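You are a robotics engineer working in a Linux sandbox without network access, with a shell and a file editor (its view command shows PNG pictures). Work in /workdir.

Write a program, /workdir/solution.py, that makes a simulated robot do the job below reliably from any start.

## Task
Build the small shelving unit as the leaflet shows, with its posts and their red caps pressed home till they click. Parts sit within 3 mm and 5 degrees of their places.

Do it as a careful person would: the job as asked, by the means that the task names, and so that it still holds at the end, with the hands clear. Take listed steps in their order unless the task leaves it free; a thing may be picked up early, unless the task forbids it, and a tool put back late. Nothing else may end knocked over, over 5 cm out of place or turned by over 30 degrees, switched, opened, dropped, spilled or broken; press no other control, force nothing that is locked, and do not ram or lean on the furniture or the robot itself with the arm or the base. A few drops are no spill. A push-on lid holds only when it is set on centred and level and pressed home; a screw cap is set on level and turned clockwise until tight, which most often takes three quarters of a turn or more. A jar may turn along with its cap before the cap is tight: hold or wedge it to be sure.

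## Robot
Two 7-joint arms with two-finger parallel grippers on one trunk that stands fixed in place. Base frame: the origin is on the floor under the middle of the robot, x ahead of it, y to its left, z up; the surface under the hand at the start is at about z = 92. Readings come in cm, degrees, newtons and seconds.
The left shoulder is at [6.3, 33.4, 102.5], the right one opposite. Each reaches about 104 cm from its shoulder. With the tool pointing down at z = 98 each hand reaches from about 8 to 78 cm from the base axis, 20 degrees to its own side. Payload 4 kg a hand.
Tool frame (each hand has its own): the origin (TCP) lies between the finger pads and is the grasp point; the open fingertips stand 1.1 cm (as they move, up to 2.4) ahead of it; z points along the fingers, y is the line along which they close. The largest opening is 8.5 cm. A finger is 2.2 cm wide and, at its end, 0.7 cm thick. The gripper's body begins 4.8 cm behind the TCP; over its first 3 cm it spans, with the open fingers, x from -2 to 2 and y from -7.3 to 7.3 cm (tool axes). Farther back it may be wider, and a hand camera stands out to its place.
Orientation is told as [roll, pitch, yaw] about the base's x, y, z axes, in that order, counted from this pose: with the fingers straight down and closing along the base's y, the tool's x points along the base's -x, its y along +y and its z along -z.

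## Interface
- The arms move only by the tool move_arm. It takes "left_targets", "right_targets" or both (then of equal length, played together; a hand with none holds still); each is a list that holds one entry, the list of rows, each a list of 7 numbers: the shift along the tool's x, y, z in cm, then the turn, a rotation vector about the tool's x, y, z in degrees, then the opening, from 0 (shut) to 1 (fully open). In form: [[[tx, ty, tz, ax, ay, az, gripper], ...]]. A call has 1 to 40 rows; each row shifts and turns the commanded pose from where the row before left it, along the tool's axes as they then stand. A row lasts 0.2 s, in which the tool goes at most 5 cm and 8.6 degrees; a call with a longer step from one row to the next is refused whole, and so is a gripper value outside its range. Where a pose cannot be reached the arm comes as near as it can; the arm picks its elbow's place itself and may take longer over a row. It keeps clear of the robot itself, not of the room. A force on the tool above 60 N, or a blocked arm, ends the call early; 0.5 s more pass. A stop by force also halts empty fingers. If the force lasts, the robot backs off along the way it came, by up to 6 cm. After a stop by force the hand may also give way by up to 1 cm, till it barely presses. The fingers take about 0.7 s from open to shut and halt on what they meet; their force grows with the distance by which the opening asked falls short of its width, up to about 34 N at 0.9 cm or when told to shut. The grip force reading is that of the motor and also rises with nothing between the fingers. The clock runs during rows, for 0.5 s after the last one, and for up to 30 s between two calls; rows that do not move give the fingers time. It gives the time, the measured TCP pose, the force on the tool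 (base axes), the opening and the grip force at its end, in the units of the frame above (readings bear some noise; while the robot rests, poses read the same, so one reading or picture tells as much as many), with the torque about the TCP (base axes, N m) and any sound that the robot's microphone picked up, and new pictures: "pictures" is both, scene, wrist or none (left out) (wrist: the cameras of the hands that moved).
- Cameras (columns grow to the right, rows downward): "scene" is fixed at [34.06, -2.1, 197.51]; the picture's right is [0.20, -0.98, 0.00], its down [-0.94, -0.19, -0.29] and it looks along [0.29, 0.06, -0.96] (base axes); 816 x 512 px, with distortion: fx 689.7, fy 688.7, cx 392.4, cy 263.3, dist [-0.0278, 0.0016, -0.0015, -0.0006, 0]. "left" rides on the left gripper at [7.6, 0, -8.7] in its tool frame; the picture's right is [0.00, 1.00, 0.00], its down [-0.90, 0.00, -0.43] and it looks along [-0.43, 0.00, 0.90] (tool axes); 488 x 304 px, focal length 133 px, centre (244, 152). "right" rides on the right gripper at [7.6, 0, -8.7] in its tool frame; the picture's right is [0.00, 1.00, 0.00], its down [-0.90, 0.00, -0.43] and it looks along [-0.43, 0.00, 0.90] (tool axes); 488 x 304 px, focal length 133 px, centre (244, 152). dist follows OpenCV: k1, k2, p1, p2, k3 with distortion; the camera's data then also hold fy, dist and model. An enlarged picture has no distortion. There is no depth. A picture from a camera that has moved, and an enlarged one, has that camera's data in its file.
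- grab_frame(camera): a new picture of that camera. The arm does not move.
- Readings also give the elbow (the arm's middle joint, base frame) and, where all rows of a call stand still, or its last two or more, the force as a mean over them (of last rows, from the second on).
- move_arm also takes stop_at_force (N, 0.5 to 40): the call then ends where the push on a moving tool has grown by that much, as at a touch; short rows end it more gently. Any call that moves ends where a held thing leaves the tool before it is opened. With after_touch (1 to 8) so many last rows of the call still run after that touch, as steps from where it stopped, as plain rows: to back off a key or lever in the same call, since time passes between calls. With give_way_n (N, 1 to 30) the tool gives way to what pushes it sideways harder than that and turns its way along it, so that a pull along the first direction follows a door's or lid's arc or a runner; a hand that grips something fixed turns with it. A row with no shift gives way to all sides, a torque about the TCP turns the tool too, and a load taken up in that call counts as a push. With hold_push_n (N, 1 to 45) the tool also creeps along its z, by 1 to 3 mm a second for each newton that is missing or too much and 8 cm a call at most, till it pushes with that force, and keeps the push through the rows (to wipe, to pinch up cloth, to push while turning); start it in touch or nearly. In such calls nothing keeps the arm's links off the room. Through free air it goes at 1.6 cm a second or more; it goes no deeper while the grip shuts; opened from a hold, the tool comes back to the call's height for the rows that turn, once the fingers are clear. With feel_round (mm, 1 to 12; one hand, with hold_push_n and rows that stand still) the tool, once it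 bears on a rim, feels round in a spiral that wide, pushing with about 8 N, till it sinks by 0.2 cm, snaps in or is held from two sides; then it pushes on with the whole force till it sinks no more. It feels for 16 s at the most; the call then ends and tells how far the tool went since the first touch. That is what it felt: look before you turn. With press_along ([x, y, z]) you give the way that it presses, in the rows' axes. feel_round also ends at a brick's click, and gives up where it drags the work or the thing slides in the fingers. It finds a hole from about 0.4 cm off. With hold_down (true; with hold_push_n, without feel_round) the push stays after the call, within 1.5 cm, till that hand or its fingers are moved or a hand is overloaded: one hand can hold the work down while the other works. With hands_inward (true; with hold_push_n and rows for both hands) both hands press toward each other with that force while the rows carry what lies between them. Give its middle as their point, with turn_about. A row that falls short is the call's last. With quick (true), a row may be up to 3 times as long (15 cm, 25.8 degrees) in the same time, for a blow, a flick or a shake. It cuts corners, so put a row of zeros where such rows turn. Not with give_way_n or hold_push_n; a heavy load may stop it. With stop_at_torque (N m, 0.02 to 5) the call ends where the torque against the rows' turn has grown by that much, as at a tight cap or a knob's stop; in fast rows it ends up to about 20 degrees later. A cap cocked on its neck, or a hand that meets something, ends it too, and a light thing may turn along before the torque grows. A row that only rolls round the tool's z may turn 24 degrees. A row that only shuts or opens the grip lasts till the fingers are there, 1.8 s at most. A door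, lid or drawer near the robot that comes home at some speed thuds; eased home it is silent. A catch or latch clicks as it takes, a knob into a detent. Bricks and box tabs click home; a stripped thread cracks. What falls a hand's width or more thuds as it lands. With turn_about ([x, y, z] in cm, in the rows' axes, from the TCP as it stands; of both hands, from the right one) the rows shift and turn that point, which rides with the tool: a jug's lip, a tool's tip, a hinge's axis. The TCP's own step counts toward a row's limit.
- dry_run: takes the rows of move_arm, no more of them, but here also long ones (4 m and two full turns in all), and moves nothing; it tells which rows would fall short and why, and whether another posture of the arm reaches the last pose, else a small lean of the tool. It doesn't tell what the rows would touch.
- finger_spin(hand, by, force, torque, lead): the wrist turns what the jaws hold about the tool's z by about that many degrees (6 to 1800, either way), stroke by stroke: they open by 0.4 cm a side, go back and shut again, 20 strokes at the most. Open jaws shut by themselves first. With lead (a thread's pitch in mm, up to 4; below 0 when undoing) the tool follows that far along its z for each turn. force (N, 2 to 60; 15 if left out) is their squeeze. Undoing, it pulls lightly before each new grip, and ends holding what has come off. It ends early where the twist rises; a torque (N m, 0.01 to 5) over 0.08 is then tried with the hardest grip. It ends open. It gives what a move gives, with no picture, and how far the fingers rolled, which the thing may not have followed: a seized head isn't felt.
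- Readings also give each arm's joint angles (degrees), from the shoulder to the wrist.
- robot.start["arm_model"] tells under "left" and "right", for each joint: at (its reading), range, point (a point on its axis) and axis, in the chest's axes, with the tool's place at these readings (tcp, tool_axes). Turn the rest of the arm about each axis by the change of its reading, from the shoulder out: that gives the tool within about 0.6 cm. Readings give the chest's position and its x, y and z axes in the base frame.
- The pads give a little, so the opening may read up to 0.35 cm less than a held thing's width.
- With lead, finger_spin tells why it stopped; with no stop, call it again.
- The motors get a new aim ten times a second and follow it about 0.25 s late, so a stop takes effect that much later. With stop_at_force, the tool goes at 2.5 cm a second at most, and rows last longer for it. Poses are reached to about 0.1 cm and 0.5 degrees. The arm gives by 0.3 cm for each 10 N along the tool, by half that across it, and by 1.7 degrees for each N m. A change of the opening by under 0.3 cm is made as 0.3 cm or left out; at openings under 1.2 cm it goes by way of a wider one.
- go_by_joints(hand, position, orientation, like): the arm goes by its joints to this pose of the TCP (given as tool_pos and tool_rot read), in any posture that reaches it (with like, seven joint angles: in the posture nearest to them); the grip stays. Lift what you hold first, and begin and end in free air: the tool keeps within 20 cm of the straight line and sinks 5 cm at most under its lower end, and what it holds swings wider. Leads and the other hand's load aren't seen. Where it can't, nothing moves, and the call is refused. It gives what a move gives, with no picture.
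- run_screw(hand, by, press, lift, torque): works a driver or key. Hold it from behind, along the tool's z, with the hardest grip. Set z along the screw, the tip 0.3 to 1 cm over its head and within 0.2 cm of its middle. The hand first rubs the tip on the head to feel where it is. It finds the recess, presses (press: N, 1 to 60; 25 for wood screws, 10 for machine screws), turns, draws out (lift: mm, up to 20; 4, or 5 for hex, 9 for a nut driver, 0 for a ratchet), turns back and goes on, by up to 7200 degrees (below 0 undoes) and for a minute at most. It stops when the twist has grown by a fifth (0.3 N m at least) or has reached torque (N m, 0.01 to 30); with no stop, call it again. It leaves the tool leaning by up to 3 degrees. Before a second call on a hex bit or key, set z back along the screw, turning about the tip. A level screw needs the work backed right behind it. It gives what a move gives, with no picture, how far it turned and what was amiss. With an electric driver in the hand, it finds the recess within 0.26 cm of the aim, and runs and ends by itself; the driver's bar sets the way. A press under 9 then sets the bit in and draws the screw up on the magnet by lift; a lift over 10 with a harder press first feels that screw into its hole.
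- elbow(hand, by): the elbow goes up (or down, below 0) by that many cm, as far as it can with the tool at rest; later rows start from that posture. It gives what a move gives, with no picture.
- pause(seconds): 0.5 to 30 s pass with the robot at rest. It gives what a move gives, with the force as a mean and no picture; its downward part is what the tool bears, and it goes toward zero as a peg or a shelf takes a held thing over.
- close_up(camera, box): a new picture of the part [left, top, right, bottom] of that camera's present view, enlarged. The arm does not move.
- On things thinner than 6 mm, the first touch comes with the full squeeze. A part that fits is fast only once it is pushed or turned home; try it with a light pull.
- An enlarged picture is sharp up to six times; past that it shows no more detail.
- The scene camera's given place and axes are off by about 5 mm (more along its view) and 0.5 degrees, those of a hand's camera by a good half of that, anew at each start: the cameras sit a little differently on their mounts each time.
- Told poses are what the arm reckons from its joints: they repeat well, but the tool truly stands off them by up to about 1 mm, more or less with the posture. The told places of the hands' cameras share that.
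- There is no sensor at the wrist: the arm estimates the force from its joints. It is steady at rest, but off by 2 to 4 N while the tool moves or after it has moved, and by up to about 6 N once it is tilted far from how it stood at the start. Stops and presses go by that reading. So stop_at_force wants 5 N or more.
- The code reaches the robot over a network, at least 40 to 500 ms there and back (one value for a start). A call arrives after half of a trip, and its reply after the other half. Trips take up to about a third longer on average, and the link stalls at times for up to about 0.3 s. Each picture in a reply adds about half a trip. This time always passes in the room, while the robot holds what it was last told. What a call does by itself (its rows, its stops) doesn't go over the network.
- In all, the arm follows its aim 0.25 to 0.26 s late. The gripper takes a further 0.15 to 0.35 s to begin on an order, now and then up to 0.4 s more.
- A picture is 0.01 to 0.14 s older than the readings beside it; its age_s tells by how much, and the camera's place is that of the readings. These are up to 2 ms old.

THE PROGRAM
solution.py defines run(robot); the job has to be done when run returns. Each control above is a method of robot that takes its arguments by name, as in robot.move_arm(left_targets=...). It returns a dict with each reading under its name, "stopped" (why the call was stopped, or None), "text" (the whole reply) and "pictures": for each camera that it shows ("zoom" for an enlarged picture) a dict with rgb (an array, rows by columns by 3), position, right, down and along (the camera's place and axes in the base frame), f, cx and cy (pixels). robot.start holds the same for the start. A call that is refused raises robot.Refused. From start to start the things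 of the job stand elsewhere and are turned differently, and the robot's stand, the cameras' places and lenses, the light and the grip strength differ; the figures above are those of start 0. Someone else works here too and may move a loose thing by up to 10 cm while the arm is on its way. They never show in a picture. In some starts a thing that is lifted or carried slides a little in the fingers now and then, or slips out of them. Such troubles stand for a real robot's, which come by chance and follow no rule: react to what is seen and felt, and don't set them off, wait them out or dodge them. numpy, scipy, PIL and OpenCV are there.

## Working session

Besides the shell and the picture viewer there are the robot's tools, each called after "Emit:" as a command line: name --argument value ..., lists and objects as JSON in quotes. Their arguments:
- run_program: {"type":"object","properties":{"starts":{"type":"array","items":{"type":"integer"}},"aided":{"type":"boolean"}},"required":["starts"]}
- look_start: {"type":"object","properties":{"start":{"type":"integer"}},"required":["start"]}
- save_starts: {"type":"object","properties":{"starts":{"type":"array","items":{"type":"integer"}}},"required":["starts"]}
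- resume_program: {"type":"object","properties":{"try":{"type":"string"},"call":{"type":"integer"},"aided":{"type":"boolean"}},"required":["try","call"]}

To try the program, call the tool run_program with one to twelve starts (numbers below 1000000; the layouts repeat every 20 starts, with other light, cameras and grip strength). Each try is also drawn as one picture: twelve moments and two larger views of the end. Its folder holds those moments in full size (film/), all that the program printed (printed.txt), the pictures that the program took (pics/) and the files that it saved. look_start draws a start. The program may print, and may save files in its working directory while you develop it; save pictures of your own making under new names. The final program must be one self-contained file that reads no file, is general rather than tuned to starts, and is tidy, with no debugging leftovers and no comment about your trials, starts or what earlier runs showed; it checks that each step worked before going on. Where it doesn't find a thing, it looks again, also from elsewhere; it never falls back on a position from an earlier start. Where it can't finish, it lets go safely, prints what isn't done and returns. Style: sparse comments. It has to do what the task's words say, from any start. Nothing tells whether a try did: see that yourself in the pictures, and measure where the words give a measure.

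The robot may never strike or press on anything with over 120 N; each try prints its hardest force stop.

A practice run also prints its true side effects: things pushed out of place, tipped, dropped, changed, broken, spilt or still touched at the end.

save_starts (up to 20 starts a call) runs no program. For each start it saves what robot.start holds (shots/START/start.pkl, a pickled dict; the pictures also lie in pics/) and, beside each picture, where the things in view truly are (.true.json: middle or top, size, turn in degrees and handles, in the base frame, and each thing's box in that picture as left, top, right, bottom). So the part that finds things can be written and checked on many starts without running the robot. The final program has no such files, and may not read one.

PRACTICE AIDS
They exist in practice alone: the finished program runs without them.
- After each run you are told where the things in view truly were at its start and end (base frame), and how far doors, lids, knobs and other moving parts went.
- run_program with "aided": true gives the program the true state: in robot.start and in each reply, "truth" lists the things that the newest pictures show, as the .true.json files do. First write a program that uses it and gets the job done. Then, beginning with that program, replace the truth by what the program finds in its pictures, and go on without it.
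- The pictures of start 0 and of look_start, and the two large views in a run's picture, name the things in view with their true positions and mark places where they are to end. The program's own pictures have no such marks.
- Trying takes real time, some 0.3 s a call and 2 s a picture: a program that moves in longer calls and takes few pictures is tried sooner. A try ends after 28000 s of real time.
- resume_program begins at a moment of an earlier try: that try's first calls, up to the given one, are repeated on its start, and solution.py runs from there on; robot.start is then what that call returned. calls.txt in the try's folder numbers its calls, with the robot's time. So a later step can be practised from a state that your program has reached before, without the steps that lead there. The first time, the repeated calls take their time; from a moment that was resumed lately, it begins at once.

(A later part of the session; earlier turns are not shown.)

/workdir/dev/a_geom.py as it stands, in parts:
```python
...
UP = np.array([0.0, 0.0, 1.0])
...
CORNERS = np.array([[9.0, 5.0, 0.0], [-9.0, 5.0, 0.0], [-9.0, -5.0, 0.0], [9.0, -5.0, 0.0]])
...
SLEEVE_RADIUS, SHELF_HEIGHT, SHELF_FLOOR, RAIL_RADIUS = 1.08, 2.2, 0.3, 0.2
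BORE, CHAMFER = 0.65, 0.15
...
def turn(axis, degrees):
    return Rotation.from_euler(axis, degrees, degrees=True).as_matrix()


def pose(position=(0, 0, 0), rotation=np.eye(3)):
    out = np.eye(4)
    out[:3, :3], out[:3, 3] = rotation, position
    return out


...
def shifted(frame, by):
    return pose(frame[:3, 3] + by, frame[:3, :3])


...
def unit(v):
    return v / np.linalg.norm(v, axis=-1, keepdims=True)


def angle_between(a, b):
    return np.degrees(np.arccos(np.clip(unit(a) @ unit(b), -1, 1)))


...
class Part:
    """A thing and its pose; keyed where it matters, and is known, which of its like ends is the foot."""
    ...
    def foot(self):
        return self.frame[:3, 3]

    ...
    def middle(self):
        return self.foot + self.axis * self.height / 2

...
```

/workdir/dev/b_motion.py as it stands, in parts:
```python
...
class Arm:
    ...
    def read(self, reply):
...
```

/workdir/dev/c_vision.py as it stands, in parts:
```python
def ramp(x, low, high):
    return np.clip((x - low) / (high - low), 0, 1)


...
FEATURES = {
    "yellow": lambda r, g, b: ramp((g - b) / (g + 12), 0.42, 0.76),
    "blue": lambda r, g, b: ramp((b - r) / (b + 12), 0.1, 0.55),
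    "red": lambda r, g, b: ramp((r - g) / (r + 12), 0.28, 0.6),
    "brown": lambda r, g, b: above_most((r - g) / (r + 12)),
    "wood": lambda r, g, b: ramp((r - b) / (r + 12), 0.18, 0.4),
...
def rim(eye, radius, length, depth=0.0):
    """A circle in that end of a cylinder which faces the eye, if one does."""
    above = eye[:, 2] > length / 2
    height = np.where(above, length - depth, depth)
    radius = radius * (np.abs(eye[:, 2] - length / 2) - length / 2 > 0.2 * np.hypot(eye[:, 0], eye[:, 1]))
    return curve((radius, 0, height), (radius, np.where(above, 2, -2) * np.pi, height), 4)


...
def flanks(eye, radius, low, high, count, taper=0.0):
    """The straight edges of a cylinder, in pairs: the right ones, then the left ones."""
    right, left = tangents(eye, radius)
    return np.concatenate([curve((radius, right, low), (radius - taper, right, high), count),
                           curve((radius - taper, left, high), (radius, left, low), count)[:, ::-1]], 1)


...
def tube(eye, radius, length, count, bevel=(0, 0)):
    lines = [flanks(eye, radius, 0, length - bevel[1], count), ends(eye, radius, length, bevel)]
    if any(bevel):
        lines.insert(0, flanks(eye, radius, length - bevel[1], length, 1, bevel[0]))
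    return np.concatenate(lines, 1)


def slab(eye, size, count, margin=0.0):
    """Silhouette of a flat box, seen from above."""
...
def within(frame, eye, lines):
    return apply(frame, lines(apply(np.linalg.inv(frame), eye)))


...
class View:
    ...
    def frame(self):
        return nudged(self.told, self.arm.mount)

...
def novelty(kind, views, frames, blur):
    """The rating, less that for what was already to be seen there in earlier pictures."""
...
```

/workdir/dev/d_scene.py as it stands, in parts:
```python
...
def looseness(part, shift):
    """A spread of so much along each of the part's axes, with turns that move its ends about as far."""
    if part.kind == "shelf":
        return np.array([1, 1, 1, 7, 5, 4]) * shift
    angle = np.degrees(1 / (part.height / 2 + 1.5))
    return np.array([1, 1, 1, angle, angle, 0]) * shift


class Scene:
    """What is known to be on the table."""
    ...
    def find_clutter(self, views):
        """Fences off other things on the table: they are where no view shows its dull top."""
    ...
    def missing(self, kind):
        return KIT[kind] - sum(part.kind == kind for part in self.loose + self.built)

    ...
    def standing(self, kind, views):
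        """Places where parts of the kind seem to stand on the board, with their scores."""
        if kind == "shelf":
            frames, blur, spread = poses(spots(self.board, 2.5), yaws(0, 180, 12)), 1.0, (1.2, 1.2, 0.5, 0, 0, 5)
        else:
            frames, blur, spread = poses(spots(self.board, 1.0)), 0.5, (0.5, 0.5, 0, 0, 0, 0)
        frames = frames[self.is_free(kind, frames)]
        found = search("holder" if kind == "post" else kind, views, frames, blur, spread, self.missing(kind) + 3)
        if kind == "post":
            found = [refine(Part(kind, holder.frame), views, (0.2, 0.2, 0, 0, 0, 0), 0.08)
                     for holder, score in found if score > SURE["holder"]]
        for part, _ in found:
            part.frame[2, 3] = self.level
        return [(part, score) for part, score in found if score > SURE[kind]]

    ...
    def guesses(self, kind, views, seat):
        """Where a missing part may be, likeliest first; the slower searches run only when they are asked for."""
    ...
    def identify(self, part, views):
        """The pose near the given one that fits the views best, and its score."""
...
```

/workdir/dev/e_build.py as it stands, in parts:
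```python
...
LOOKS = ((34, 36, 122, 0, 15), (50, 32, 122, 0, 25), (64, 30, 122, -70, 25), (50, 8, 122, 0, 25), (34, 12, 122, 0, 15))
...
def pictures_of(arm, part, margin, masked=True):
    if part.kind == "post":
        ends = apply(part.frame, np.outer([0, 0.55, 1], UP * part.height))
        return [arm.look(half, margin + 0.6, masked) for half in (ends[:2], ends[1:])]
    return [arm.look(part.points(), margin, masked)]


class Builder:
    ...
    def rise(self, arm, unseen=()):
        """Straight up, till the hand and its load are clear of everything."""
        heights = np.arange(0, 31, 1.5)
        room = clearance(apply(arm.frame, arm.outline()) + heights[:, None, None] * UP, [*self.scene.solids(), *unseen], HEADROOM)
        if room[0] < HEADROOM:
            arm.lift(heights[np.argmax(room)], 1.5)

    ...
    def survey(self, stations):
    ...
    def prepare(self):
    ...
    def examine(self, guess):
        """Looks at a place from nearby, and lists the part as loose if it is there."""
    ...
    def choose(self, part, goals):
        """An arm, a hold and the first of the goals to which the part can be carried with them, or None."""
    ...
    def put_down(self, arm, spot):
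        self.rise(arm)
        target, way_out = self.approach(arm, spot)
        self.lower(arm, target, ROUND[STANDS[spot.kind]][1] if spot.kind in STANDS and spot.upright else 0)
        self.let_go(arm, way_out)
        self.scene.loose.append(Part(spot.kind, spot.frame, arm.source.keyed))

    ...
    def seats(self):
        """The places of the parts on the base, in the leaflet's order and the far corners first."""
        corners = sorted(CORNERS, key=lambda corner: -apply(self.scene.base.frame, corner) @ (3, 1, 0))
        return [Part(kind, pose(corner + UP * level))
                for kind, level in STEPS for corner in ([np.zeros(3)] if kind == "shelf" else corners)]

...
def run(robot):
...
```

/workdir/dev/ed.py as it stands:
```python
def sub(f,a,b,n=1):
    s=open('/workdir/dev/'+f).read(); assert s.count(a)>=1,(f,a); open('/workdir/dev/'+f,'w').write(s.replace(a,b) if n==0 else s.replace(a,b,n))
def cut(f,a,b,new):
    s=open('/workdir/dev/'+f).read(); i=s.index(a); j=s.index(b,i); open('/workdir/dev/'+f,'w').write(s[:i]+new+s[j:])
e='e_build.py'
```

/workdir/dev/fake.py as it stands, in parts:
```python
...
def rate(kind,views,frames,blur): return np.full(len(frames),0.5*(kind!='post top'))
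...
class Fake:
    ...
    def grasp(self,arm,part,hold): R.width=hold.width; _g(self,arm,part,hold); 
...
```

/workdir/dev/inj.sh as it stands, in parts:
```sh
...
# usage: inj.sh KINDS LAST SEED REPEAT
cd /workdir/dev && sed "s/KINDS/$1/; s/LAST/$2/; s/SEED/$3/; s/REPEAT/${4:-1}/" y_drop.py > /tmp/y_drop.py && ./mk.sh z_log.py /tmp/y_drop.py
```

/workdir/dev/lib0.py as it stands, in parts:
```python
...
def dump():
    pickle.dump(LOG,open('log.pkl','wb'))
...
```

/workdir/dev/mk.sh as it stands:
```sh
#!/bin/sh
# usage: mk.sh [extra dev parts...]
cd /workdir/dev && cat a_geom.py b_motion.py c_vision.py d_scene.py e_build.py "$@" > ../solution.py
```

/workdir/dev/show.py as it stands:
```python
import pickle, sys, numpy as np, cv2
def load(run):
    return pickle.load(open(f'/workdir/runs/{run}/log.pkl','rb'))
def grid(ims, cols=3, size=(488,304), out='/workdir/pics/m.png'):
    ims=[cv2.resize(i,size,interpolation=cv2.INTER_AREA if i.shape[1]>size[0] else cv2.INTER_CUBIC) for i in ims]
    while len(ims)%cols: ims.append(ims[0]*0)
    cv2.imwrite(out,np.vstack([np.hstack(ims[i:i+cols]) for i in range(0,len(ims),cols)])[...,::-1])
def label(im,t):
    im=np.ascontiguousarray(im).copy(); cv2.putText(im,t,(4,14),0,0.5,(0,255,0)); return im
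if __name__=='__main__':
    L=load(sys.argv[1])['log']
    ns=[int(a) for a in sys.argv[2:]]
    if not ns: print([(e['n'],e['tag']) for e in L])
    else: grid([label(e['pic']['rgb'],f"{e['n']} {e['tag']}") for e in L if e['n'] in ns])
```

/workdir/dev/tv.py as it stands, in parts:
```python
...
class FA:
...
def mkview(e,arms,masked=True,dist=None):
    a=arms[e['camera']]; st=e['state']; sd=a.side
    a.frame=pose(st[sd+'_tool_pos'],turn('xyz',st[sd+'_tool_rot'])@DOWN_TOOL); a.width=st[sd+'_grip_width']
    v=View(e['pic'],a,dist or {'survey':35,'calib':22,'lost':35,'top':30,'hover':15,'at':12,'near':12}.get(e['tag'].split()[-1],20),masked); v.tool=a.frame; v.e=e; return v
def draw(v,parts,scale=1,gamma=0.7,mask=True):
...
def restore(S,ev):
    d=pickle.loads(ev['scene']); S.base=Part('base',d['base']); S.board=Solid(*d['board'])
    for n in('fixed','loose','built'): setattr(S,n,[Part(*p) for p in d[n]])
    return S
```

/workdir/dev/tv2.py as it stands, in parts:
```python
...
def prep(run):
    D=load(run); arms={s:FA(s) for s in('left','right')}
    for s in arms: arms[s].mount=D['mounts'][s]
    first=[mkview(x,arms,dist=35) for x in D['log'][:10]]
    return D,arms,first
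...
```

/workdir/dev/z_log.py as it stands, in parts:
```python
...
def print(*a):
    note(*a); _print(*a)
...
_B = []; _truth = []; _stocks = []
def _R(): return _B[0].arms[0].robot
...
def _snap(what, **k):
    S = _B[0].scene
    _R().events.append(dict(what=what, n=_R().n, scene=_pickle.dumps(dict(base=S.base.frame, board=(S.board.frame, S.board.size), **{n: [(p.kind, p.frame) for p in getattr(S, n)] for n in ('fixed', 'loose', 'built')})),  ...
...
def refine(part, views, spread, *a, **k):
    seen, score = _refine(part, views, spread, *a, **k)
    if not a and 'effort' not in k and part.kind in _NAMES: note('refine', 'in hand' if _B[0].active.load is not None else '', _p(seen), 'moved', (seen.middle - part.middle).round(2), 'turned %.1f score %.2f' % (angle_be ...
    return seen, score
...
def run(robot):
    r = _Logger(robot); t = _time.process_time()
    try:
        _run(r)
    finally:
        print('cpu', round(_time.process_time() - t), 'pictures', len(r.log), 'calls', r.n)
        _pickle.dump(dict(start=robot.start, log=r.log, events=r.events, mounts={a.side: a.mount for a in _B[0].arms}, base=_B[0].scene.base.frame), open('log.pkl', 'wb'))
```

```bash
cd /tmp && export OMP_NUM_THREADS=1 OPENBLAS_NUM_THREADS=1 && grep -l "identify shelf \[47.16" /workdir/runs/*/moves.txt; cat > /tmp/t65.py <<'E'
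import sys; sys.path.insert(0,'/workdir/dev')
from tv2 import *
D,arms,first=prep(sys.argv[1])
E=[e for e in D['events'] if e['what']=='examine' and e['kind']=='shelf' and abs(e['frame'][0,3]-47.1)<1.5 and abs(e['frame'][1,3]+6)<1.5]
ev=E[0]; L=[x for x in D['log'] if ev['n']<x['n'] and x['camera']!='scene'][:3]
st=[e for e in D['events'] if e['what']=='stock' and e['n']<ev['n']][-1]
SV=[x for x in D['log'] if st['n']<x['n']<=ev['n'] and x['camera']!='scene'][:10]
pickle.dump(dict(L=L,SV=SV,first=D['log'][:10],mounts=D['mounts'],ev=ev,st=st),open('/tmp/dark.pkl','wb'))
V=[mkview(x,arms,dist=30) for x in L]; S=restore(Scene(),ev)
p,s=S.identify(Part('shelf',ev['frame']),V); print(p.middle,p.axis,s)
grid([draw(v,[]) for v in V]+[draw(v,[p]) for v in V],3)
E
timeout 300 python /tmp/t65.py $(grep -l "identify shelf \[47.16" /workdir/runs/*/moves.txt | cut -d/ -f4)
```

```text
/workdir/runs/018_start50/moves.txt
[47.16 -6.27 93.35] [-0.2  -0.06  0.98] 0.2912934322744652
```

View /workdir/pics/m.png

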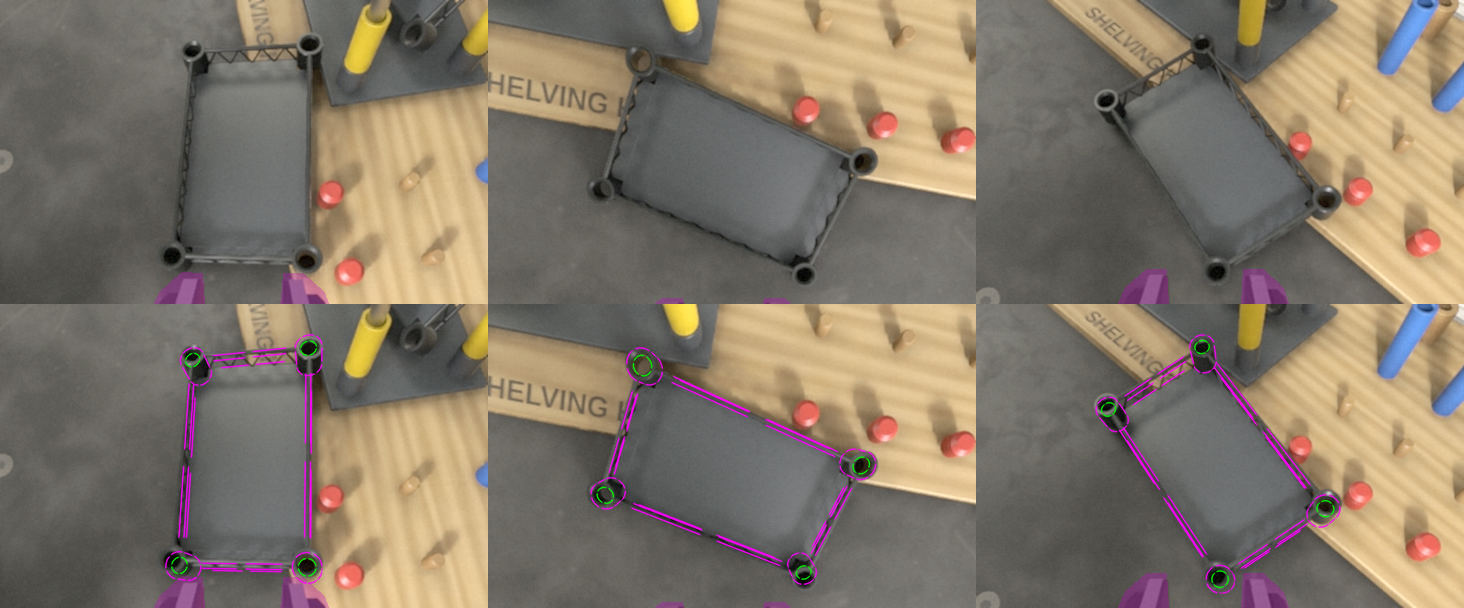

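```bash
cd /workdir/dev && python - <<'E'
from ed import *
sub('d_scene.py','frames, blur, spread, self.missing(kind) + 3)','frames, blur, spread, 2 * self.missing(kind) + 2)')
sub('z_log.py',"base=_B[0].scene.base.frame)","base=_B[0].scene.base and _B[0].scene.base.frame)")
E
cat > x_dark.py <<'E'


def _recheck(self, arm, part, play):
    _R().tag = 'recheck'; views = pictures_of(arm, part, 3 * play)
    refine(part, views, looseness(part, play) * (1, 1, 0, 0, 0, 1)); return 0
Builder.recheck = _recheck
def _build(self):
    self.prepare(); S = self.scene; r = np.random.default_rng(int(self.arms[0].robot.start['left_tool_pos'][0] * 100))
    part = min((p for p in S.loose if p.kind == 'shelf'), key=lambda p: p.foot[1])
    for x, y, yaw in ((37, 0, 0), (38, 24, 60), (37, 8, 110)):
        spot = Part('shelf', pose([x, y + r.uniform(-3, 3), S.level - 1.2], turn('z', yaw + r.uniform(-10, 10))))
        arm, hold, goal = self.choose(part, [spot])
        self.grasp(arm, part, hold); self.put_down(arm, spot); part = S.loose[-1]
        self.rise(arm); _R().grab_frame(camera='scene'); _snap('stock', kind='shelf', seat=self.seats()[8].frame, true=part.frame)
        _R().tag = 'survey'; self.survey(LOOKS)
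        _snap('examine', kind='shelf', frame=part.frame); _R().tag = 'examine'
        S.loose.remove(part); self.examine(part)
        S.loose = [p for p in S.loose if p.kind != 'shelf' or p.foot[0] > 50] + [part]
    spot = Part('shelf', pose([63, 28.1, S.level]))
    arm, hold, goal = self.choose(part, [spot]); self.grasp(arm, part, hold); self.put_down(arm, spot)
Builder.build = _build
E
./mk.sh z_log.py x_dark.py
```

```text
(no output)
```

Emit:
run_program --starts '[56,62]' --aided true

```text
start 56: the program ran to its end; ended at 523 s after 210 calls; force stops 0; side effects: none; picture: runs/021_start56/film.png
truly, at the start (base frame, cm): short spacer middle [59.5, -11.0, 95.4], turned -90.0 degrees; short spacer middle [59.5, -17.2, 95.4], turned -90.0 degrees; short spacer middle [59.5, -23.4, 95.4], turned -90.0 degrees; short spacer middle [59.5, -29.6, 95.4], turned -90.0 degrees; basket shelf middle [63.0, 28.1, 94.3], turned 0.0 degrees; long spacer middle [66.5, -11.0, 96.4], turned -90.0 degrees; long spacer middle [66.5, -17.2, 96.4], turned -90.0 degrees; long spacer middle [66.5, -23.4, 96.4], turned -90.0 degrees; long spacer middle [66.5, -29.6, 96.4], turned -90.0 degrees; basket shelf middle [63.0, 43.1, 94.3], turned 0.0 degrees; steel post middle [73.5, -11.0, 102.7], turned -90.0 degrees; steel post middle [73.5, -17.2, 102.7], turned -90.0 degrees; steel post middle [73.5, -23.4, 102.7], turned -90.0 degrees; steel post middle [73.5, -29.6, 102.7], turned -90.0 degrees; post cap middle [53.0, -11.0, 94.1], turned -90.0 degrees; post cap middle [53.0, -17.2, 94.1], turned -90.0 degrees
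truly, at the end (base frame, cm): short spacer middle [59.5, -11.0, 95.4], turned -90.0 degrees; short spacer middle [59.5, -17.2, 95.4], turned -90.0 degrees; short spacer middle [59.5, -23.4, 95.4], turned -90.0 degrees; short spacer middle [59.5, -29.6, 95.4], turned -90.0 degrees; basket shelf middle [63.1, 28.1, 94.3], turned -180.0 degrees; long spacer middle [66.5, -11.0, 96.4], turned -90.0 degrees; long spacer middle [66.5, -17.2, 96.4], turned -90.0 degrees; long spacer middle [66.5, -23.4, 96.4], turned -90.0 degrees; long spacer middle [66.5, -29.6, 96.4], turned -90.0 degrees; basket shelf middle [63.0, 43.1, 94.3], turned 0.0 degrees; steel post middle [73.5, -11.0, 102.7], turned -90.0 degrees; steel post middle [73.5, -17.2, 102.7], turned -90.0 degrees; steel post middle [73.5, -23.4, 102.7], turned -90.0 degrees; steel post middle [73.5, -29.6, 102.7], turned -90.0 degrees; post cap middle [53.0, -11.0, 94.1], turned -90.0 degrees; post cap middle [53.0, -17.2, 94.1], turned -90.0 degrees
put_down shelf [37.    2.68 93.06] ax [ 0. -0.  1.]
put_down shelf [38.   23.44 93.06] ax [0. 0. 1.]
put_down shelf [37.    7.14 93.06] ax [0. 0. 1.]
put_down shelf [63.   28.1  94.26] ax [0. 0. 1.]
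Not done, still to be fitted: 2 x shelf, 4 x long spacer, 4 x short spacer, 4 x cap, 4 x post
cpu 88 pictures 68 calls 210

start 62: the program ran to its end; ended at 460 s after 209 calls; force stops 0; side effects: none; picture: runs/021_start62/film.png
truly, at the start (base frame, cm): short spacer middle [59.5, -11.0, 95.4], turned -90.0 degrees; short spacer middle [59.5, -17.2, 95.4], turned -90.0 degrees; short spacer middle [59.5, -23.4, 95.4], turned -90.0 degrees; short spacer middle [59.5, -29.6, 95.4], turned -90.0 degrees; basket shelf middle [63.0, 28.1, 94.3], turned 0.0 degrees; long spacer middle [66.5, -11.0, 96.4], turned -90.0 degrees; long spacer middle [66.5, -17.2, 96.4], turned -90.0 degrees; long spacer middle [66.5, -23.4, 96.4], turned -90.0 degrees; long spacer middle [66.5, -29.6, 96.4], turned -90.0 degrees; basket shelf middle [63.0, 43.1, 94.3], turned 0.0 degrees; steel post middle [73.5, -11.0, 102.7], turned -90.0 degrees; steel post middle [73.5, -17.2, 102.7], turned -90.0 degrees; steel post middle [73.5, -23.4, 102.7], turned -90.0 degrees; steel post middle [73.5, -29.6, 102.7], turned -90.0 degrees; post cap middle [53.0, -11.0, 94.1], turned -90.0 degrees; post cap middle [53.0, -17.2, 94.1], turned -90.0 degrees
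truly, at the end (base frame, cm): short spacer middle [59.5, -11.0, 95.4], turned -90.0 degrees; short spacer middle [59.5, -17.2, 95.4], turned -90.0 degrees; short spacer middle [59.5, -23.4, 95.4], turned -90.0 degrees; short spacer middle [59.5, -29.6, 95.4], turned -90.0 degrees; basket shelf middle [63.2, 28.1, 94.3], turned 180.0 degrees; long spacer middle [66.5, -11.0, 96.4], turned -90.0 degrees; long spacer middle [66.5, -17.2, 96.4], turned -90.0 degrees; long spacer middle [66.5, -23.4, 96.4], turned -90.0 degrees; long spacer middle [66.5, -29.6, 96.4], turned -90.0 degrees; basket shelf middle [63.0, 43.1, 94.3], turned 0.0 degrees; steel post middle [73.5, -11.0, 102.7], turned -90.0 degrees; steel post middle [73.5, -17.2, 102.7], turned -90.0 degrees; steel post middle [73.5, -23.4, 102.7], turned -90.0 degrees; steel post middle [73.5, -29.6, 102.7], turned -90.0 degrees; post cap middle [53.0, -11.0, 94.1], turned -90.0 degrees; post cap middle [53.0, -17.2, 94.1], turned -90.0 degrees
put_down shelf [37.    2.64 93.06] ax [0. 0. 1.]
put_down shelf [38.   24.76 93.06] ax [0. 0. 1.]
put_down shelf [37.    7.91 93.06] ax [0. 0. 1.]
put_down shelf [63.   28.1  94.26] ax [0. 0. 1.]
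Not done, still to be fitted: 2 x shelf, 4 x long spacer, 4 x short spacer, 4 x cap, 4 x post
cpu 91 pictures 68 calls 209
```

```bash
cd /tmp && export OMP_NUM_THREADS=1 OPENBLAS_NUM_THREADS=1 && grep -h "^refine\|^identify\|^grasp" /workdir/runs/021_start*/moves.txt | cut -c1-170; cat > /tmp/t66.py <<'E'
import sys; sys.path.insert(0,'/workdir/dev')
from tv2 import *
D,arms,first=prep('021_start56')
L=D['log']; print([(x['n'],x['tag'][:2]) for x in L if x['tag']])
ex=[x for x in L if x['tag']=='examine'][:3]; rc=[x for x in L if x['tag']=='recheck' and x['camera']!='scene'][2:5]; sv=[x for x in L if x['tag']=='survey'][:10]
sv=[sv[i] for i in (3,4,9)]
grid([draw(mkview(x,arms),[]) for x in ex+rc+sv],3)
E
timeout 300 python /tmp/t66.py
```

```text
grasp left shelf [62.95 27.97 94.26] ax [0. 0. 1.] hold [ 1.3  -5.    3.05] [ 0.26  0.   -0.97] ERR [-0.05 -0.13 -0.04] tilt 0/0
refine  shelf [63.07 27.94 94.26] ax [0. 0. 1.] moved [ 0.12 -0.02  0.  ] turned 0.0 score 0.41 ERR [ 0.07 -0.16 -0.04] tilt 0/0
refine  shelf [62.87 27.96 94.26] ax [0. 0. 1.] moved [-0.09 -0.01  0.  ] turned 0.0 score 0.42 ERR [-0.13 -0.14 -0.04] tilt 0/0
identify shelf [37.01  2.6  92.19] ax [0.02 0.04 1.  ] score 0.32 3 views ERR [-0.09 -0.1  -0.91] tilt 0/3
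grasp right shelf [37.    2.68 93.06] ax [ 0. -0.  1.] hold [ 1.3  -5.    3.05] [ 0.26  0.   -0.97] ERR [-0.1  -0.02 -0.04] tilt 0/0
refine  shelf [36.93  2.31 93.06] ax [0. 0. 1.] moved [-0.07 -0.38  0.  ] turned 0.0 score 0.29 ERR [-0.17 -0.39 -0.04] tilt 0/0
refine  shelf [36.82  2.88 93.06] ax [0. 0. 1.] moved [-0.18  0.2   0.  ] turned 0.0 score 0.26 ERR [-0.28  0.18 -0.04] tilt 0/0
identify shelf [37.82 23.24 92.36] ax [0.03 0.   1.  ] score 0.24 3 views ERR [-0.28 -0.26 -0.74] tilt 0/2
grasp left shelf [38.   23.44 93.06] ax [0. 0. 1.] hold [ 1.3  -5.    3.05] [ 0.26  0.   -0.97] ERR [-0.1  -0.06 -0.04] tilt 0/0
refine  shelf [38.2  23.43 93.06] ax [0. 0. 1.] moved [ 0.2  -0.01  0.  ] turned 0.0 score 0.27 ERR [ 0.1  -0.07 -0.04] tilt 0/0
refine  shelf [38.34 23.45 93.06] ax [0. 0. 1.] moved [0.34 0.01 0.  ] turned 0.0 score 0.25 ERR [ 0.24 -0.05 -0.04] tilt 0/0
identify shelf [37.13  7.07 91.88] ax [ 0.01 -0.    1.  ] score 0.33 3 views ERR [-0.07 -0.13 -1.22] tilt 0/1
grasp left shelf [37.    7.14 93.06] ax [0. 0. 1.] hold [ 1.3  -5.    3.05] [ 0.26  0.   -0.97] ERR [-0.2  -0.06 -0.04] tilt 0/0
refine  shelf [36.92  7.44 93.06] ax [0. 0. 1.] moved [-0.08  0.3   0.  ] turned 0.0 score 0.21 ERR [-0.28  0.24 -0.04] tilt 0/0
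refine  shelf [36.7   7.1  93.06] ax [0. 0. 1.] moved [-0.3  -0.04  0.  ] turned 0.0 score 0.20 ERR [-0.5  -0.1  -0.04] tilt 0/0
grasp left shelf [63.19 28.08 94.26] ax [0. 0. 1.] hold [ 1.3  -5.    3.05] [ 0.26  0.   -0.97] ERR [ 0.19 -0.02 -0.04] tilt 0/0
refine  shelf [62.95 28.11 94.26] ax [0. 0. 1.] moved [-0.24  0.03  0.  ] turned 0.0 score 0.41 ERR [-0.05  0.01 -0.04] tilt 0/0
refine  shelf [63.03 28.06 94.26] ax [0. 0. 1.] moved [-0.16 -0.02  0.  ] turned 0.0 score 0.39 ERR [ 0.03 -0.04 -0.04] tilt 0/0
identify shelf [36.79  2.61 92.22] ax [0.02 0.03 1.  ] score 0.32 3 views ERR [-0.01  0.01 -0.88] tilt 0/2
grasp right shelf [37.    2.64 93.06] ax [0. 0. 1.] hold [ 1.3  -5.    3.05] [ 0.26  0.   -0.97] ERR [ 0.2   0.04 -0.04] tilt 0/0
refine  shelf [36.83  2.26 93.06] ax [0. 0. 1.] moved [-0.17 -0.38  0.  ] turned 0.0 score 0.27 ERR [ 0.03 -0.34 -0.04] tilt 0/0
refine  shelf [36.8   2.19 93.06] ax [0. 0. 1.] moved [-0.2  -0.45  0.  ] turned 0.0 score 0.26 ERR [-0.   -0.41 -0.04] tilt 0/0
identify shelf [37.84 24.56 91.93] ax [-0.01 -0.02  1.  ] score 0.32 3 views ERR [-0.06 -0.14 -1.17] tilt 0/1
grasp left shelf [38.   24.76 93.06] ax [0. 0. 1.] hold [ 1.3  -5.    3.05] [ 0.26  0.   -0.97] ERR [ 0.1   0.06 -0.04] tilt 0/0
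refine  shelf [38.33 24.86 93.06] ax [0. 0. 1.] moved [0.33 0.1  0.  ] turned 0.0 score 0.24 ERR [ 0.43  0.16 -0.04] tilt 0/0
refine  shelf [38.35 24.93 93.06] ax [0. 0. 1.] moved [0.35 0.17 0.  ] turned 0.0 score 0.27 ERR [ 0.45  0.23 -0.04] tilt 0/0
identify shelf [37.01  7.8  91.89] ax [ 0.05 -0.01  1.  ] score 0.31 3 views ERR [ 0.01 -0.   -1.21] tilt 0/3
grasp left shelf [37.    7.91 93.06] ax [0. 0. 1.] hold [ 1.3  -5.    3.05] [ 0.26  0.   -0.97] ERR [ 0.    0.11 -0.04] tilt 0/0
refine  shelf [36.99  8.15 93.06] ax [0. 0. 1.] moved [-0.01  0.24  0.  ] turned 0.0 score 0.22 ERR [-0.01  0.35 -0.04] tilt 0/0
refine  shelf [37.02  8.13 93.06] ax [0. 0. 1.] moved [0.02 0.22 0.  ] turned 0.0 score 0.22 ERR [ 0.02  0.33 -0.04] tilt 0/0
[(51, 're'), (54, 're'), (68, 're'), (70, 'su'), (72, 'su'), (74, 'su'), (76, 'su'), (78, 'su'), (81, 'su'), (83, 'su'), (85, 'su'), (87, 'su'), (89, 'su'), (91, 'ex'), (93, 'ex'), (95, 'ex'), (98, 're'), (101, 're'), (112, 're'), (116, 'su'), (118, 'su'), (120, 'su'), (122, 'su'), (124, 'su'), (127, 'su'), (129, 'su'), (131, 'su'), (133, 'su'), (135, 'su'), (137, 'ex'), (139, 'ex'), (143, 'ex'), (146, 're'), (149, 're'), (159, 're'), (161, 'su'), (163, 'su'), (165, 'su'), (167, 'su'), (169, 'su'), (172, 'su'), (174, 'su'), (176, 'su'), (178, 'su'), (180, 'su'), (182, 'ex'), (184, 'ex'), (186, 'ex'), (194, 're'), (197, 're')]
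```

View /workdir/pics/m.png

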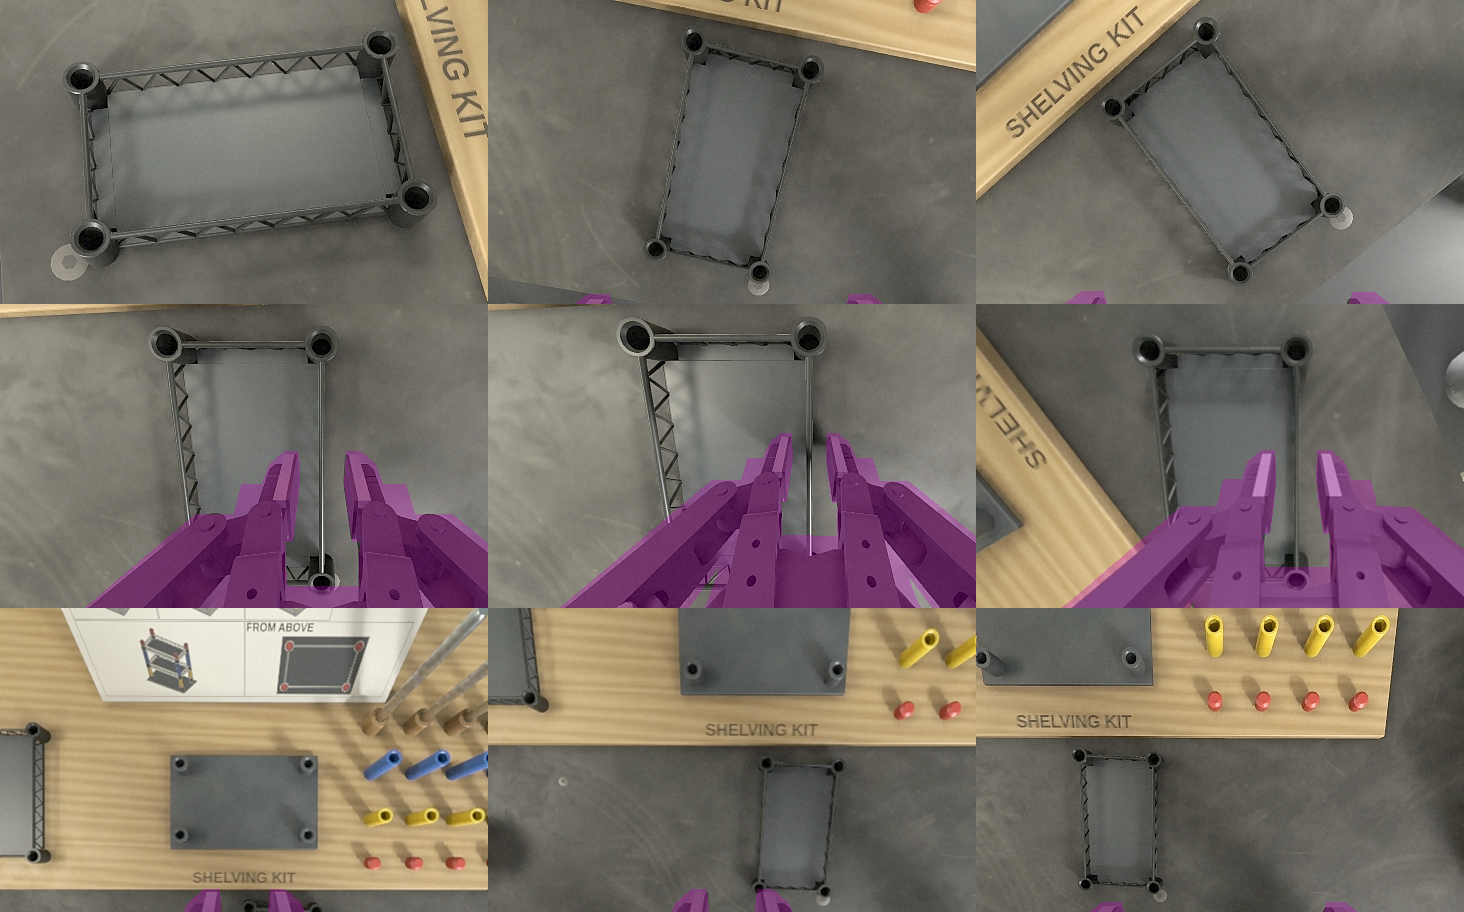

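```bash
cd /tmp && export OMP_NUM_THREADS=1 OPENBLAS_NUM_THREADS=1 && cat > /tmp/t67.py <<'E'
import sys; sys.path.insert(0,'/workdir/dev')
from tv2 import *
import gc
out=[]
def slim(x): return dict(x,truth=None)
def truth_of(xs,near):
    for x in xs:
        T=[t for t in (x.get('truth') or []) if t['name']=='basket shelf' and np.linalg.norm(np.array(t['centre'])-near)<2.5]
        if T: return T[0]
for run in('021_start56','021_start62','018_start50','019_start52','019_start55','018_start49','019_start54'):
    D=load(run); L=[x for x in D['log'] if x['camera']!='scene']; seen=[]
    for ev in D['events']:
        if ev['what']!='examine' or ev['kind']!='shelf': continue
        g=Part('shelf',ev['frame'])
        if any(np.linalg.norm(g.middle-m)<1.5 for m in seen): continue
        seen.append(g.middle)
        xs=[x for x in L if x['n']>ev['n']][:5]; t=truth_of(xs,g.middle)
        if not t and sum(o['true'] is None for o in out)>=14: continue
        out.append(dict(run=run,ex=[slim(x) for x in xs[:3]],rc=[slim(x) for x in xs[3:5]] if run[:3]=='021' else [],sv=[slim(x) for x in L if x['n']<=ev['n']][-10:] if run[:3]=='021' else [],first=[slim(x) for x in L[:10]] if run[:3]=='021' else [],guess=ev['frame'],true=t,mounts=D['mounts'],ev=ev))
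        print(run,g.middle,t and (t['centre'],t['tilt'],t['yaw']))
    if run[:3]=='021':
        xs=[x for x in L if x['tag']=='recheck'][:2]
        out.append(dict(run=run,ex=[],rc=[slim(x) for x in xs],sv=[],guess=pose([63,28.1,93.2]),true=dict(centre=[63,28.1,94.3],tilt=0,yaw=0),mounts=D['mounts'],ev=ev))
    del D,L; gc.collect()
pickle.dump(out,open('/tmp/shelfset.pkl','wb'))
E
timeout 400 python /tmp/t67.py; ls -la /tmp/shelfset.pkl
```

```text
021_start56 [37.    2.68 93.06] ([37.1, 2.7, 93.1], 0, -3.0)
021_start56 [38.   23.44 93.06] ([38.1, 23.5, 93.1], 0, 60.0)
021_start56 [37.    7.14 93.06] ([37.2, 7.2, 93.1], 0, 116.0)
021_start62 [37.    2.64 93.06] ([36.8, 2.6, 93.1], 0, 9.0)
021_start62 [38.   24.76 93.06] ([37.9, 24.7, 93.1], 0, 50.0)
021_start62 [37.    7.91 93.06] ([37.0, 7.8, 93.1], 0, 106.0)
018_start50 [62.97 43.09 94.24] ([63.0, 43.1, 94.3], 0, 0.0)
018_start50 [ 62.09  10.25 103.52] None
018_start50 [58.78 34.59 94.24] ([58.8, 34.5, 94.3], 0, -17.0)
018_start50 [61.71 40.38 94.9 ] None
018_start50 [ 65.42  12.28 104.3 ] None
018_start50 [63.87 37.18 95.48] None
018_start50 [59.33 48.67 95.28] None
018_start50 [67.63 38.2  94.24] ([67.7, 38.2, 94.3], 0, -17.0)
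018_start50 [84.65 32.92 95.05] None
018_start50 [64.8  43.18 94.31] None
018_start50 [72.95 40.93 95.09] None
018_start50 [47.16 -6.04 93.55] ([47.1, -6.1, 94.1], 7, 77.0)
018_start50 [56.74 -7.73 94.25] None
018_start50 [61.38 -5.83 94.68] None
018_start50 [32.53 -7.44 93.15] None
018_start50 [50.78 -8.63 95.47] None
018_start50 [ 63.11  11.07 101.19] ([63.8, 10.7, 99.6], 126, -76.0)
019_start52 [65.37 22.56 98.26] ([65.5, 22.5, 98.1], 42, -4.0)
019_start52 [65.27 23.42 96.26] ([65.5, 23.4, 95.9], 16, -5.0)
019_start55 [63.16 26.48 94.26] ([63.0, 26.4, 94.3], 0, -2.0)
018_start49 [ 61.93   7.95 110.51] ([61.9, 8.0, 110.5], 0, -90.0)
019_start54 [63.19 27.9  94.28] ([63.1, 27.9, 94.3], 0, -1.0)
019_start54 [55.97 32.3  94.28] ([55.9, 32.2, 94.3], 0, -32.0)
-rw-r--r-- 1 agent agent 81855907 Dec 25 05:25 /tmp/shelfset.pkl
```

```bash
cd /tmp && export OMP_NUM_THREADS=1 OPENBLAS_NUM_THREADS=1 && cat > /tmp/t68.py <<'E'
import sys; sys.path.insert(0,'/workdir/dev')
from tv2 import *
import tv
SET=pickle.load(open('/tmp/shelfset.pkl','rb'))
_o=outline
def variant(V):
    def outline(kind,eye,close=False):
        if kind!='shelf': return _o(kind,eye,close)
        lines=[(f,slab(eye, 2 * CORNERS[0] + 2 * RAIL_RADIUS, 2, 2.0)) for f in V['slab']]
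        for a, b in zip(CORNERS, np.roll(CORNERS, -1, 0)):
            way, length = unit(b - a), np.linalg.norm(b - a)
            rail = pose(a + UP * (SHELF_HEIGHT - RAIL_RADIUS), np.array([UP, np.cross(way, UP), way]).T)
            r=within(rail, eye, lambda e: flanks(e, RAIL_RADIUS, 1.5, length - 1.5, 2)); t=tube(eye - a, SLEEVE_RADIUS, SHELF_HEIGHT, 1) + a; bo=rim(eye-a, BORE, SHELF_HEIGHT, CHAMFER) + a
            lines+=[(f,r) for f in V['rail']]+[(f,t) for f in V['tube']]+[(f,bo) for f in V['bore']]+[(f,rim(eye-a,SLEEVE_RADIUS,SHELF_HEIGHT)+a) for f in V.get('top',())]
        return lines
    tv.outline=outline
FEATURES['bare']=lambda r,g,b: 1-ramp((r - b) / (r + 12), 0.12, 0.42)
FEATURES['black']=lambda r,g,b: -np.log(r+g+10)
VS={'0':dict(slab=['dark'],rail=['dark'],tube=['dark'],bore=['any']),
 '1':dict(slab=['any'],rail=['any'],tube=['any'],bore=['any','dark']),
 '2':dict(slab=['dark'],rail=['dark'],tube=['any'],bore=['any','dark','dark']),
 '3':dict(slab=['bare'],rail=['bare','any'],tube=['bare','any'],bore=['any','dark','dark']),
 '4':dict(slab=['dark'],rail=['dark'],tube=['dark'],bore=['any','dark','dark'],top=['any']),
 '5':dict(slab=['dark'],rail=['any'],tube=['any'],bore=['any','any','dark']),
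}
def test(name):
    variant(VS[name]); R=dict(table=[],board=[],false=[],rct=[],rcb=[]); t0=time.time()
    for c in SET:
        arms={s:FA(s) for s in('left','right')}
        for s in arms: arms[s].mount=c['mounts'][s]
        t=c['true']; g=Part('shelf',c['guess']); where='false' if not t or t['tilt']>90 else 'table' if t['centre'][0]<50 else 'board'
        if c['ex']:
            V=[mkview(x,arms,dist=30) for x in c['ex']]
            p,s=refine(Part('shelf',shifted(g.frame,[0.3,-0.3,-0.3])),V,looseness(g,0.4),effort=30)
            R[where].append([s,*(np.abs([np.linalg.norm((p.middle-t['centre'])[:2]),p.middle[2]-t['centre'][2],angle_between(p.axis,UP)-t['tilt']]) if t else (0,0,0))])
        for x in c['rc']:
            V=[mkview(x,arms,dist=np.linalg.norm(np.array(x['pic']['position'])-g.middle))]
            p,s=refine(Part('shelf',shifted(g.frame,[0.3,-0.3,0])),V,looseness(g,0.5)*(1,1,0,0,0,1))
            R['rc'+where[0]].append([s,np.linalg.norm((p.middle-t['centre'])[:2]),0,0])
    print(name,'%.0fs'%(time.time()-t0))
    for k,a in R.items(): a=np.array(a); print('   ',k,'score',np.sort(a[:,0])[[0,len(a)//2,-1]],'' if k=='false' else ('mean',a[:,1:].mean(0),'max',a[:,1:].max(0)),flush=True)
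if __name__=='__main__':
    for n in sys.argv[1]: test(n)
E
(timeout 570 python /tmp/t68.py 012 > /tmp/o0.txt 2>&1 & timeout 570 python /tmp/t68.py 345 > /tmp/o1.txt 2>&1; wait); cat /tmp/o0.txt /tmp/o1.txt | sed 's/array//g'
```

```text
0 70s
    table score [0.24 0.32 0.33] ('mean', ([0.13, 1.  , 2.67]), 'max', ([0.26, 1.23, 5.14]))
    board score [0.4  0.46 0.49] ('mean', ([0.09, 0.15, 0.55]), 'max', ([0.2 , 0.21, 1.2 ]))
    false score [0.09 0.13 0.17] 
    rct score [0.2  0.26 0.29] ('mean', ([0.39, 0.  , 0.  ]), 'max', ([0.52, 0.  , 0.  ]))
    rcb score [0.38 0.41 0.41] ('mean', ([0.14, 0.  , 0.  ]), 'max', ([0.22, 0.  , 0.  ]))
1 96s
    table score [0.45 0.48 0.51] ('mean', ([0.1 , 0.19, 0.57]), 'max', ([0.17, 0.32, 1.15]))
    board score [0.37 0.53 0.55] ('mean', ([0.12, 0.15, 0.33]), 'max', ([0.22, 0.24, 1.36]))
    false score [0.14 0.2  0.26] 
    rct score [0.37 0.44 0.5 ] ('mean', ([0.1, 0. , 0. ]), 'max', ([0.19, 0.  , 0.  ]))
    rcb score [0.49 0.52 0.54] ('mean', ([0.12, 0.  , 0.  ]), 'max', ([0.19, 0.  , 0.  ]))
2 114s
    table score [0.37 0.42 0.44] ('mean', ([0.08, 0.18, 0.67]), 'max', ([0.13, 0.25, 1.36]))
    board score [0.26 0.51 0.54] ('mean', ([0.13, 0.16, 0.55]), 'max', ([0.35, 0.25, 3.17]))
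    false score [0.12 0.15 0.23] 
    rct score [0.3  0.36 0.4 ] ('mean', ([0.13, 0.  , 0.  ]), 'max', ([0.3, 0. , 0. ]))
    rcb score [0.44 0.47 0.49] ('mean', ([0.13, 0.  , 0.  ]), 'max', ([0.19, 0.  , 0.  ]))
3 117s
    table score [0.31 0.33 0.36] ('mean', ([0.08, 0.16, 0.42]), 'max', ([0.15, 0.29, 0.61]))
    board score [0.24 0.46 0.49] ('mean', ([0.12, 0.18, 0.45]), 'max', ([0.23, 0.42, 1.62]))
    false score [0.09 0.14 0.21] 
    rct score [0.24 0.29 0.32] ('mean', ([0.09, 0.  , 0.  ]), 'max', ([0.19, 0.  , 0.  ]))
    rcb score [0.44 0.45 0.49] ('mean', ([0.12, 0.  , 0.  ]), 'max', ([0.19, 0.  , 0.  ]))
4 123s
    table score [0.33 0.38 0.41] ('mean', ([0.09, 0.17, 0.51]), 'max', ([0.14, 0.27, 1.19]))
    board score [0.27 0.5  0.53] ('mean', ([0.11, 0.18, 0.43]), 'max', ([0.24, 0.32, 1.34]))
    false score [0.11 0.15 0.23] 
    rct score [0.28 0.3  0.35] ('mean', ([0.18, 0.  , 0.  ]), 'max', ([0.37, 0.  , 0.  ]))
    rcb score [0.41 0.45 0.45] ('mean', ([0.11, 0.  , 0.  ]), 'max', ([0.19, 0.  , 0.  ]))
5 117s
    table score [0.44 0.5  0.52] ('mean', ([0.09, 0.09, 0.3 ]), 'max', ([0.14, 0.2 , 0.47]))
    board score [0.37 0.54 0.57] ('mean', ([0.1 , 0.14, 0.18]), 'max', ([0.23, 0.22, 0.54]))
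    false score [0.13 0.2  0.27] 
    rct score [0.37 0.44 0.49] ('mean', ([0.11, 0.  , 0.  ]), 'max', ([0.17, 0.  , 0.  ]))
    rcb score [0.49 0.53 0.53] ('mean', ([0.12, 0.  , 0.  ]), 'max', ([0.19, 0.  , 0.  ]))
```

```bash
cd /tmp && export OMP_NUM_THREADS=1 OPENBLAS_NUM_THREADS=1 && cat > /tmp/t69.py <<'E'
import sys; name=sys.argv[1]; __name__='x'
exec(open('/tmp/t68.py').read())
variant(VS[name])
for c in [c for c in SET if c['sv']][::2]:
    arms={s:FA(s) for s in('left','right')}
    for s in arms: arms[s].mount=c['mounts'][s]
    first=[mkview(x,arms,dist=35) for x in c['first']]; V=[mkview(x,arms,dist=35) for x in c['sv']]
    for v in V:
        for f in first:
            if np.linalg.norm(v.told-f.told)<2: v.earlier=f
    S=restore(Scene(),c['ev']); S.find_clutter(first); S.loose=[p for p in S.loose if p.kind!='shelf' or p.foot[0]>50]
    seat=Part('shelf',S.base.frame@pose(UP*7.5)); t=time.time(); print(name,c['true']['centre'])
    for g in S.guesses('shelf',V,seat): print('   ',g.middle,g.axis,rate('shelf',V,g.frame[None],0.08),novelty('shelf',V,g.frame[None],0.08),round(time.time()-t),flush=True)
E
(timeout 570 python /tmp/t69.py 0 > /tmp/o0.txt 2>&1 & timeout 570 python /tmp/t69.py 5 > /tmp/o1.txt 2>&1; wait); cat /tmp/o0.txt /tmp/o1.txt | sed 's/array//g'
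```

```text
0 [37.1, 2.7, 93.1]
    [62.89 42.99 94.26] [0. 0. 1.] [0.52] [0.16] 22
    [37.02  2.42 92.72] [0.   0.03 1.  ] [0.37] [0.37] 85
    [36.48 -7.2  92.93] [-0.01  0.06  1.  ] [0.2] [0.19] 86
    [38.24 12.28 92.84] [ 0.12 -0.11  0.99] [0.17] [0.14] 86
0 [37.2, 7.2, 93.1]
    [62.88 42.98 94.26] [0. 0. 1.] [0.53] [0.17] 19
    [37.25  7.23 92.9 ] [-0.01 -0.02  1.  ] [0.37] [0.37] 73
    [28.19  2.88 92.66] [-0.01 -0.03  1.  ] [0.29] [0.28] 73
    [29.45 23.45 93.01] [ 0.02 -0.01  1.  ] [0.28] [0.28] 73
0 [37.9, 24.7, 93.1]
    [63.14 43.09 94.26] [0. 0. 1.] [0.52] [0.16] 16
    [38.   24.77 92.37] [0.04 0.05 1.  ] [0.36] [0.34] 65
    [26.26 11.42 92.07] [-0.04 -0.09  1.  ] [0.28] [0.27] 66
    [24.51 30.44 92.7 ] [0.09 0.03 1.  ] [0.28] [0.24] 66
5 [37.1, 2.7, 93.1]
    [62.83 42.98 94.26] [0. 0. 1.] [0.62] [0.18] 25
    [37.05  2.6  93.  ] [ 0.01 -0.01  1.  ] [0.57] [0.54] 109
    [37.03  2.64 93.03] [ 0.01 -0.    1.  ] [0.57] [0.54] 110
    [39.43  2.94 92.68] [ 0.02 -0.05  1.  ] [0.27] [0.16] 110
5 [37.2, 7.2, 93.1]
    [62.82 42.98 94.26] [0. 0. 1.] [0.63] [0.19] 21
    [37.13  7.14 92.95] [-0.01 -0.01  1.  ] [0.55] [0.52] 93
    [29.25 23.27 92.96] [0.01 0.   1.  ] [0.39] [0.37] 93
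    [33.42  6.09 90.28] [0.12 0.11 0.99] [0.21] [0.19] 93
5 [37.9, 24.7, 93.1]
    [63.08 43.09 94.26] [0. 0. 1.] [0.61] [0.18] 21
    [58.84 47.06 94.26] [0. 0. 1.] [0.34] [0.1] 22
    [37.98 24.63 93.12] [ 0.01 -0.02  1.  ] [0.53] [0.5] 91
    [24.5  30.41 93.1 ] [0.06 0.02 1.  ] [0.39] [0.35] 91
    [26.58 10.82 92.29] [-0.04 -0.07  1.  ] [0.37] [0.34] 92
```

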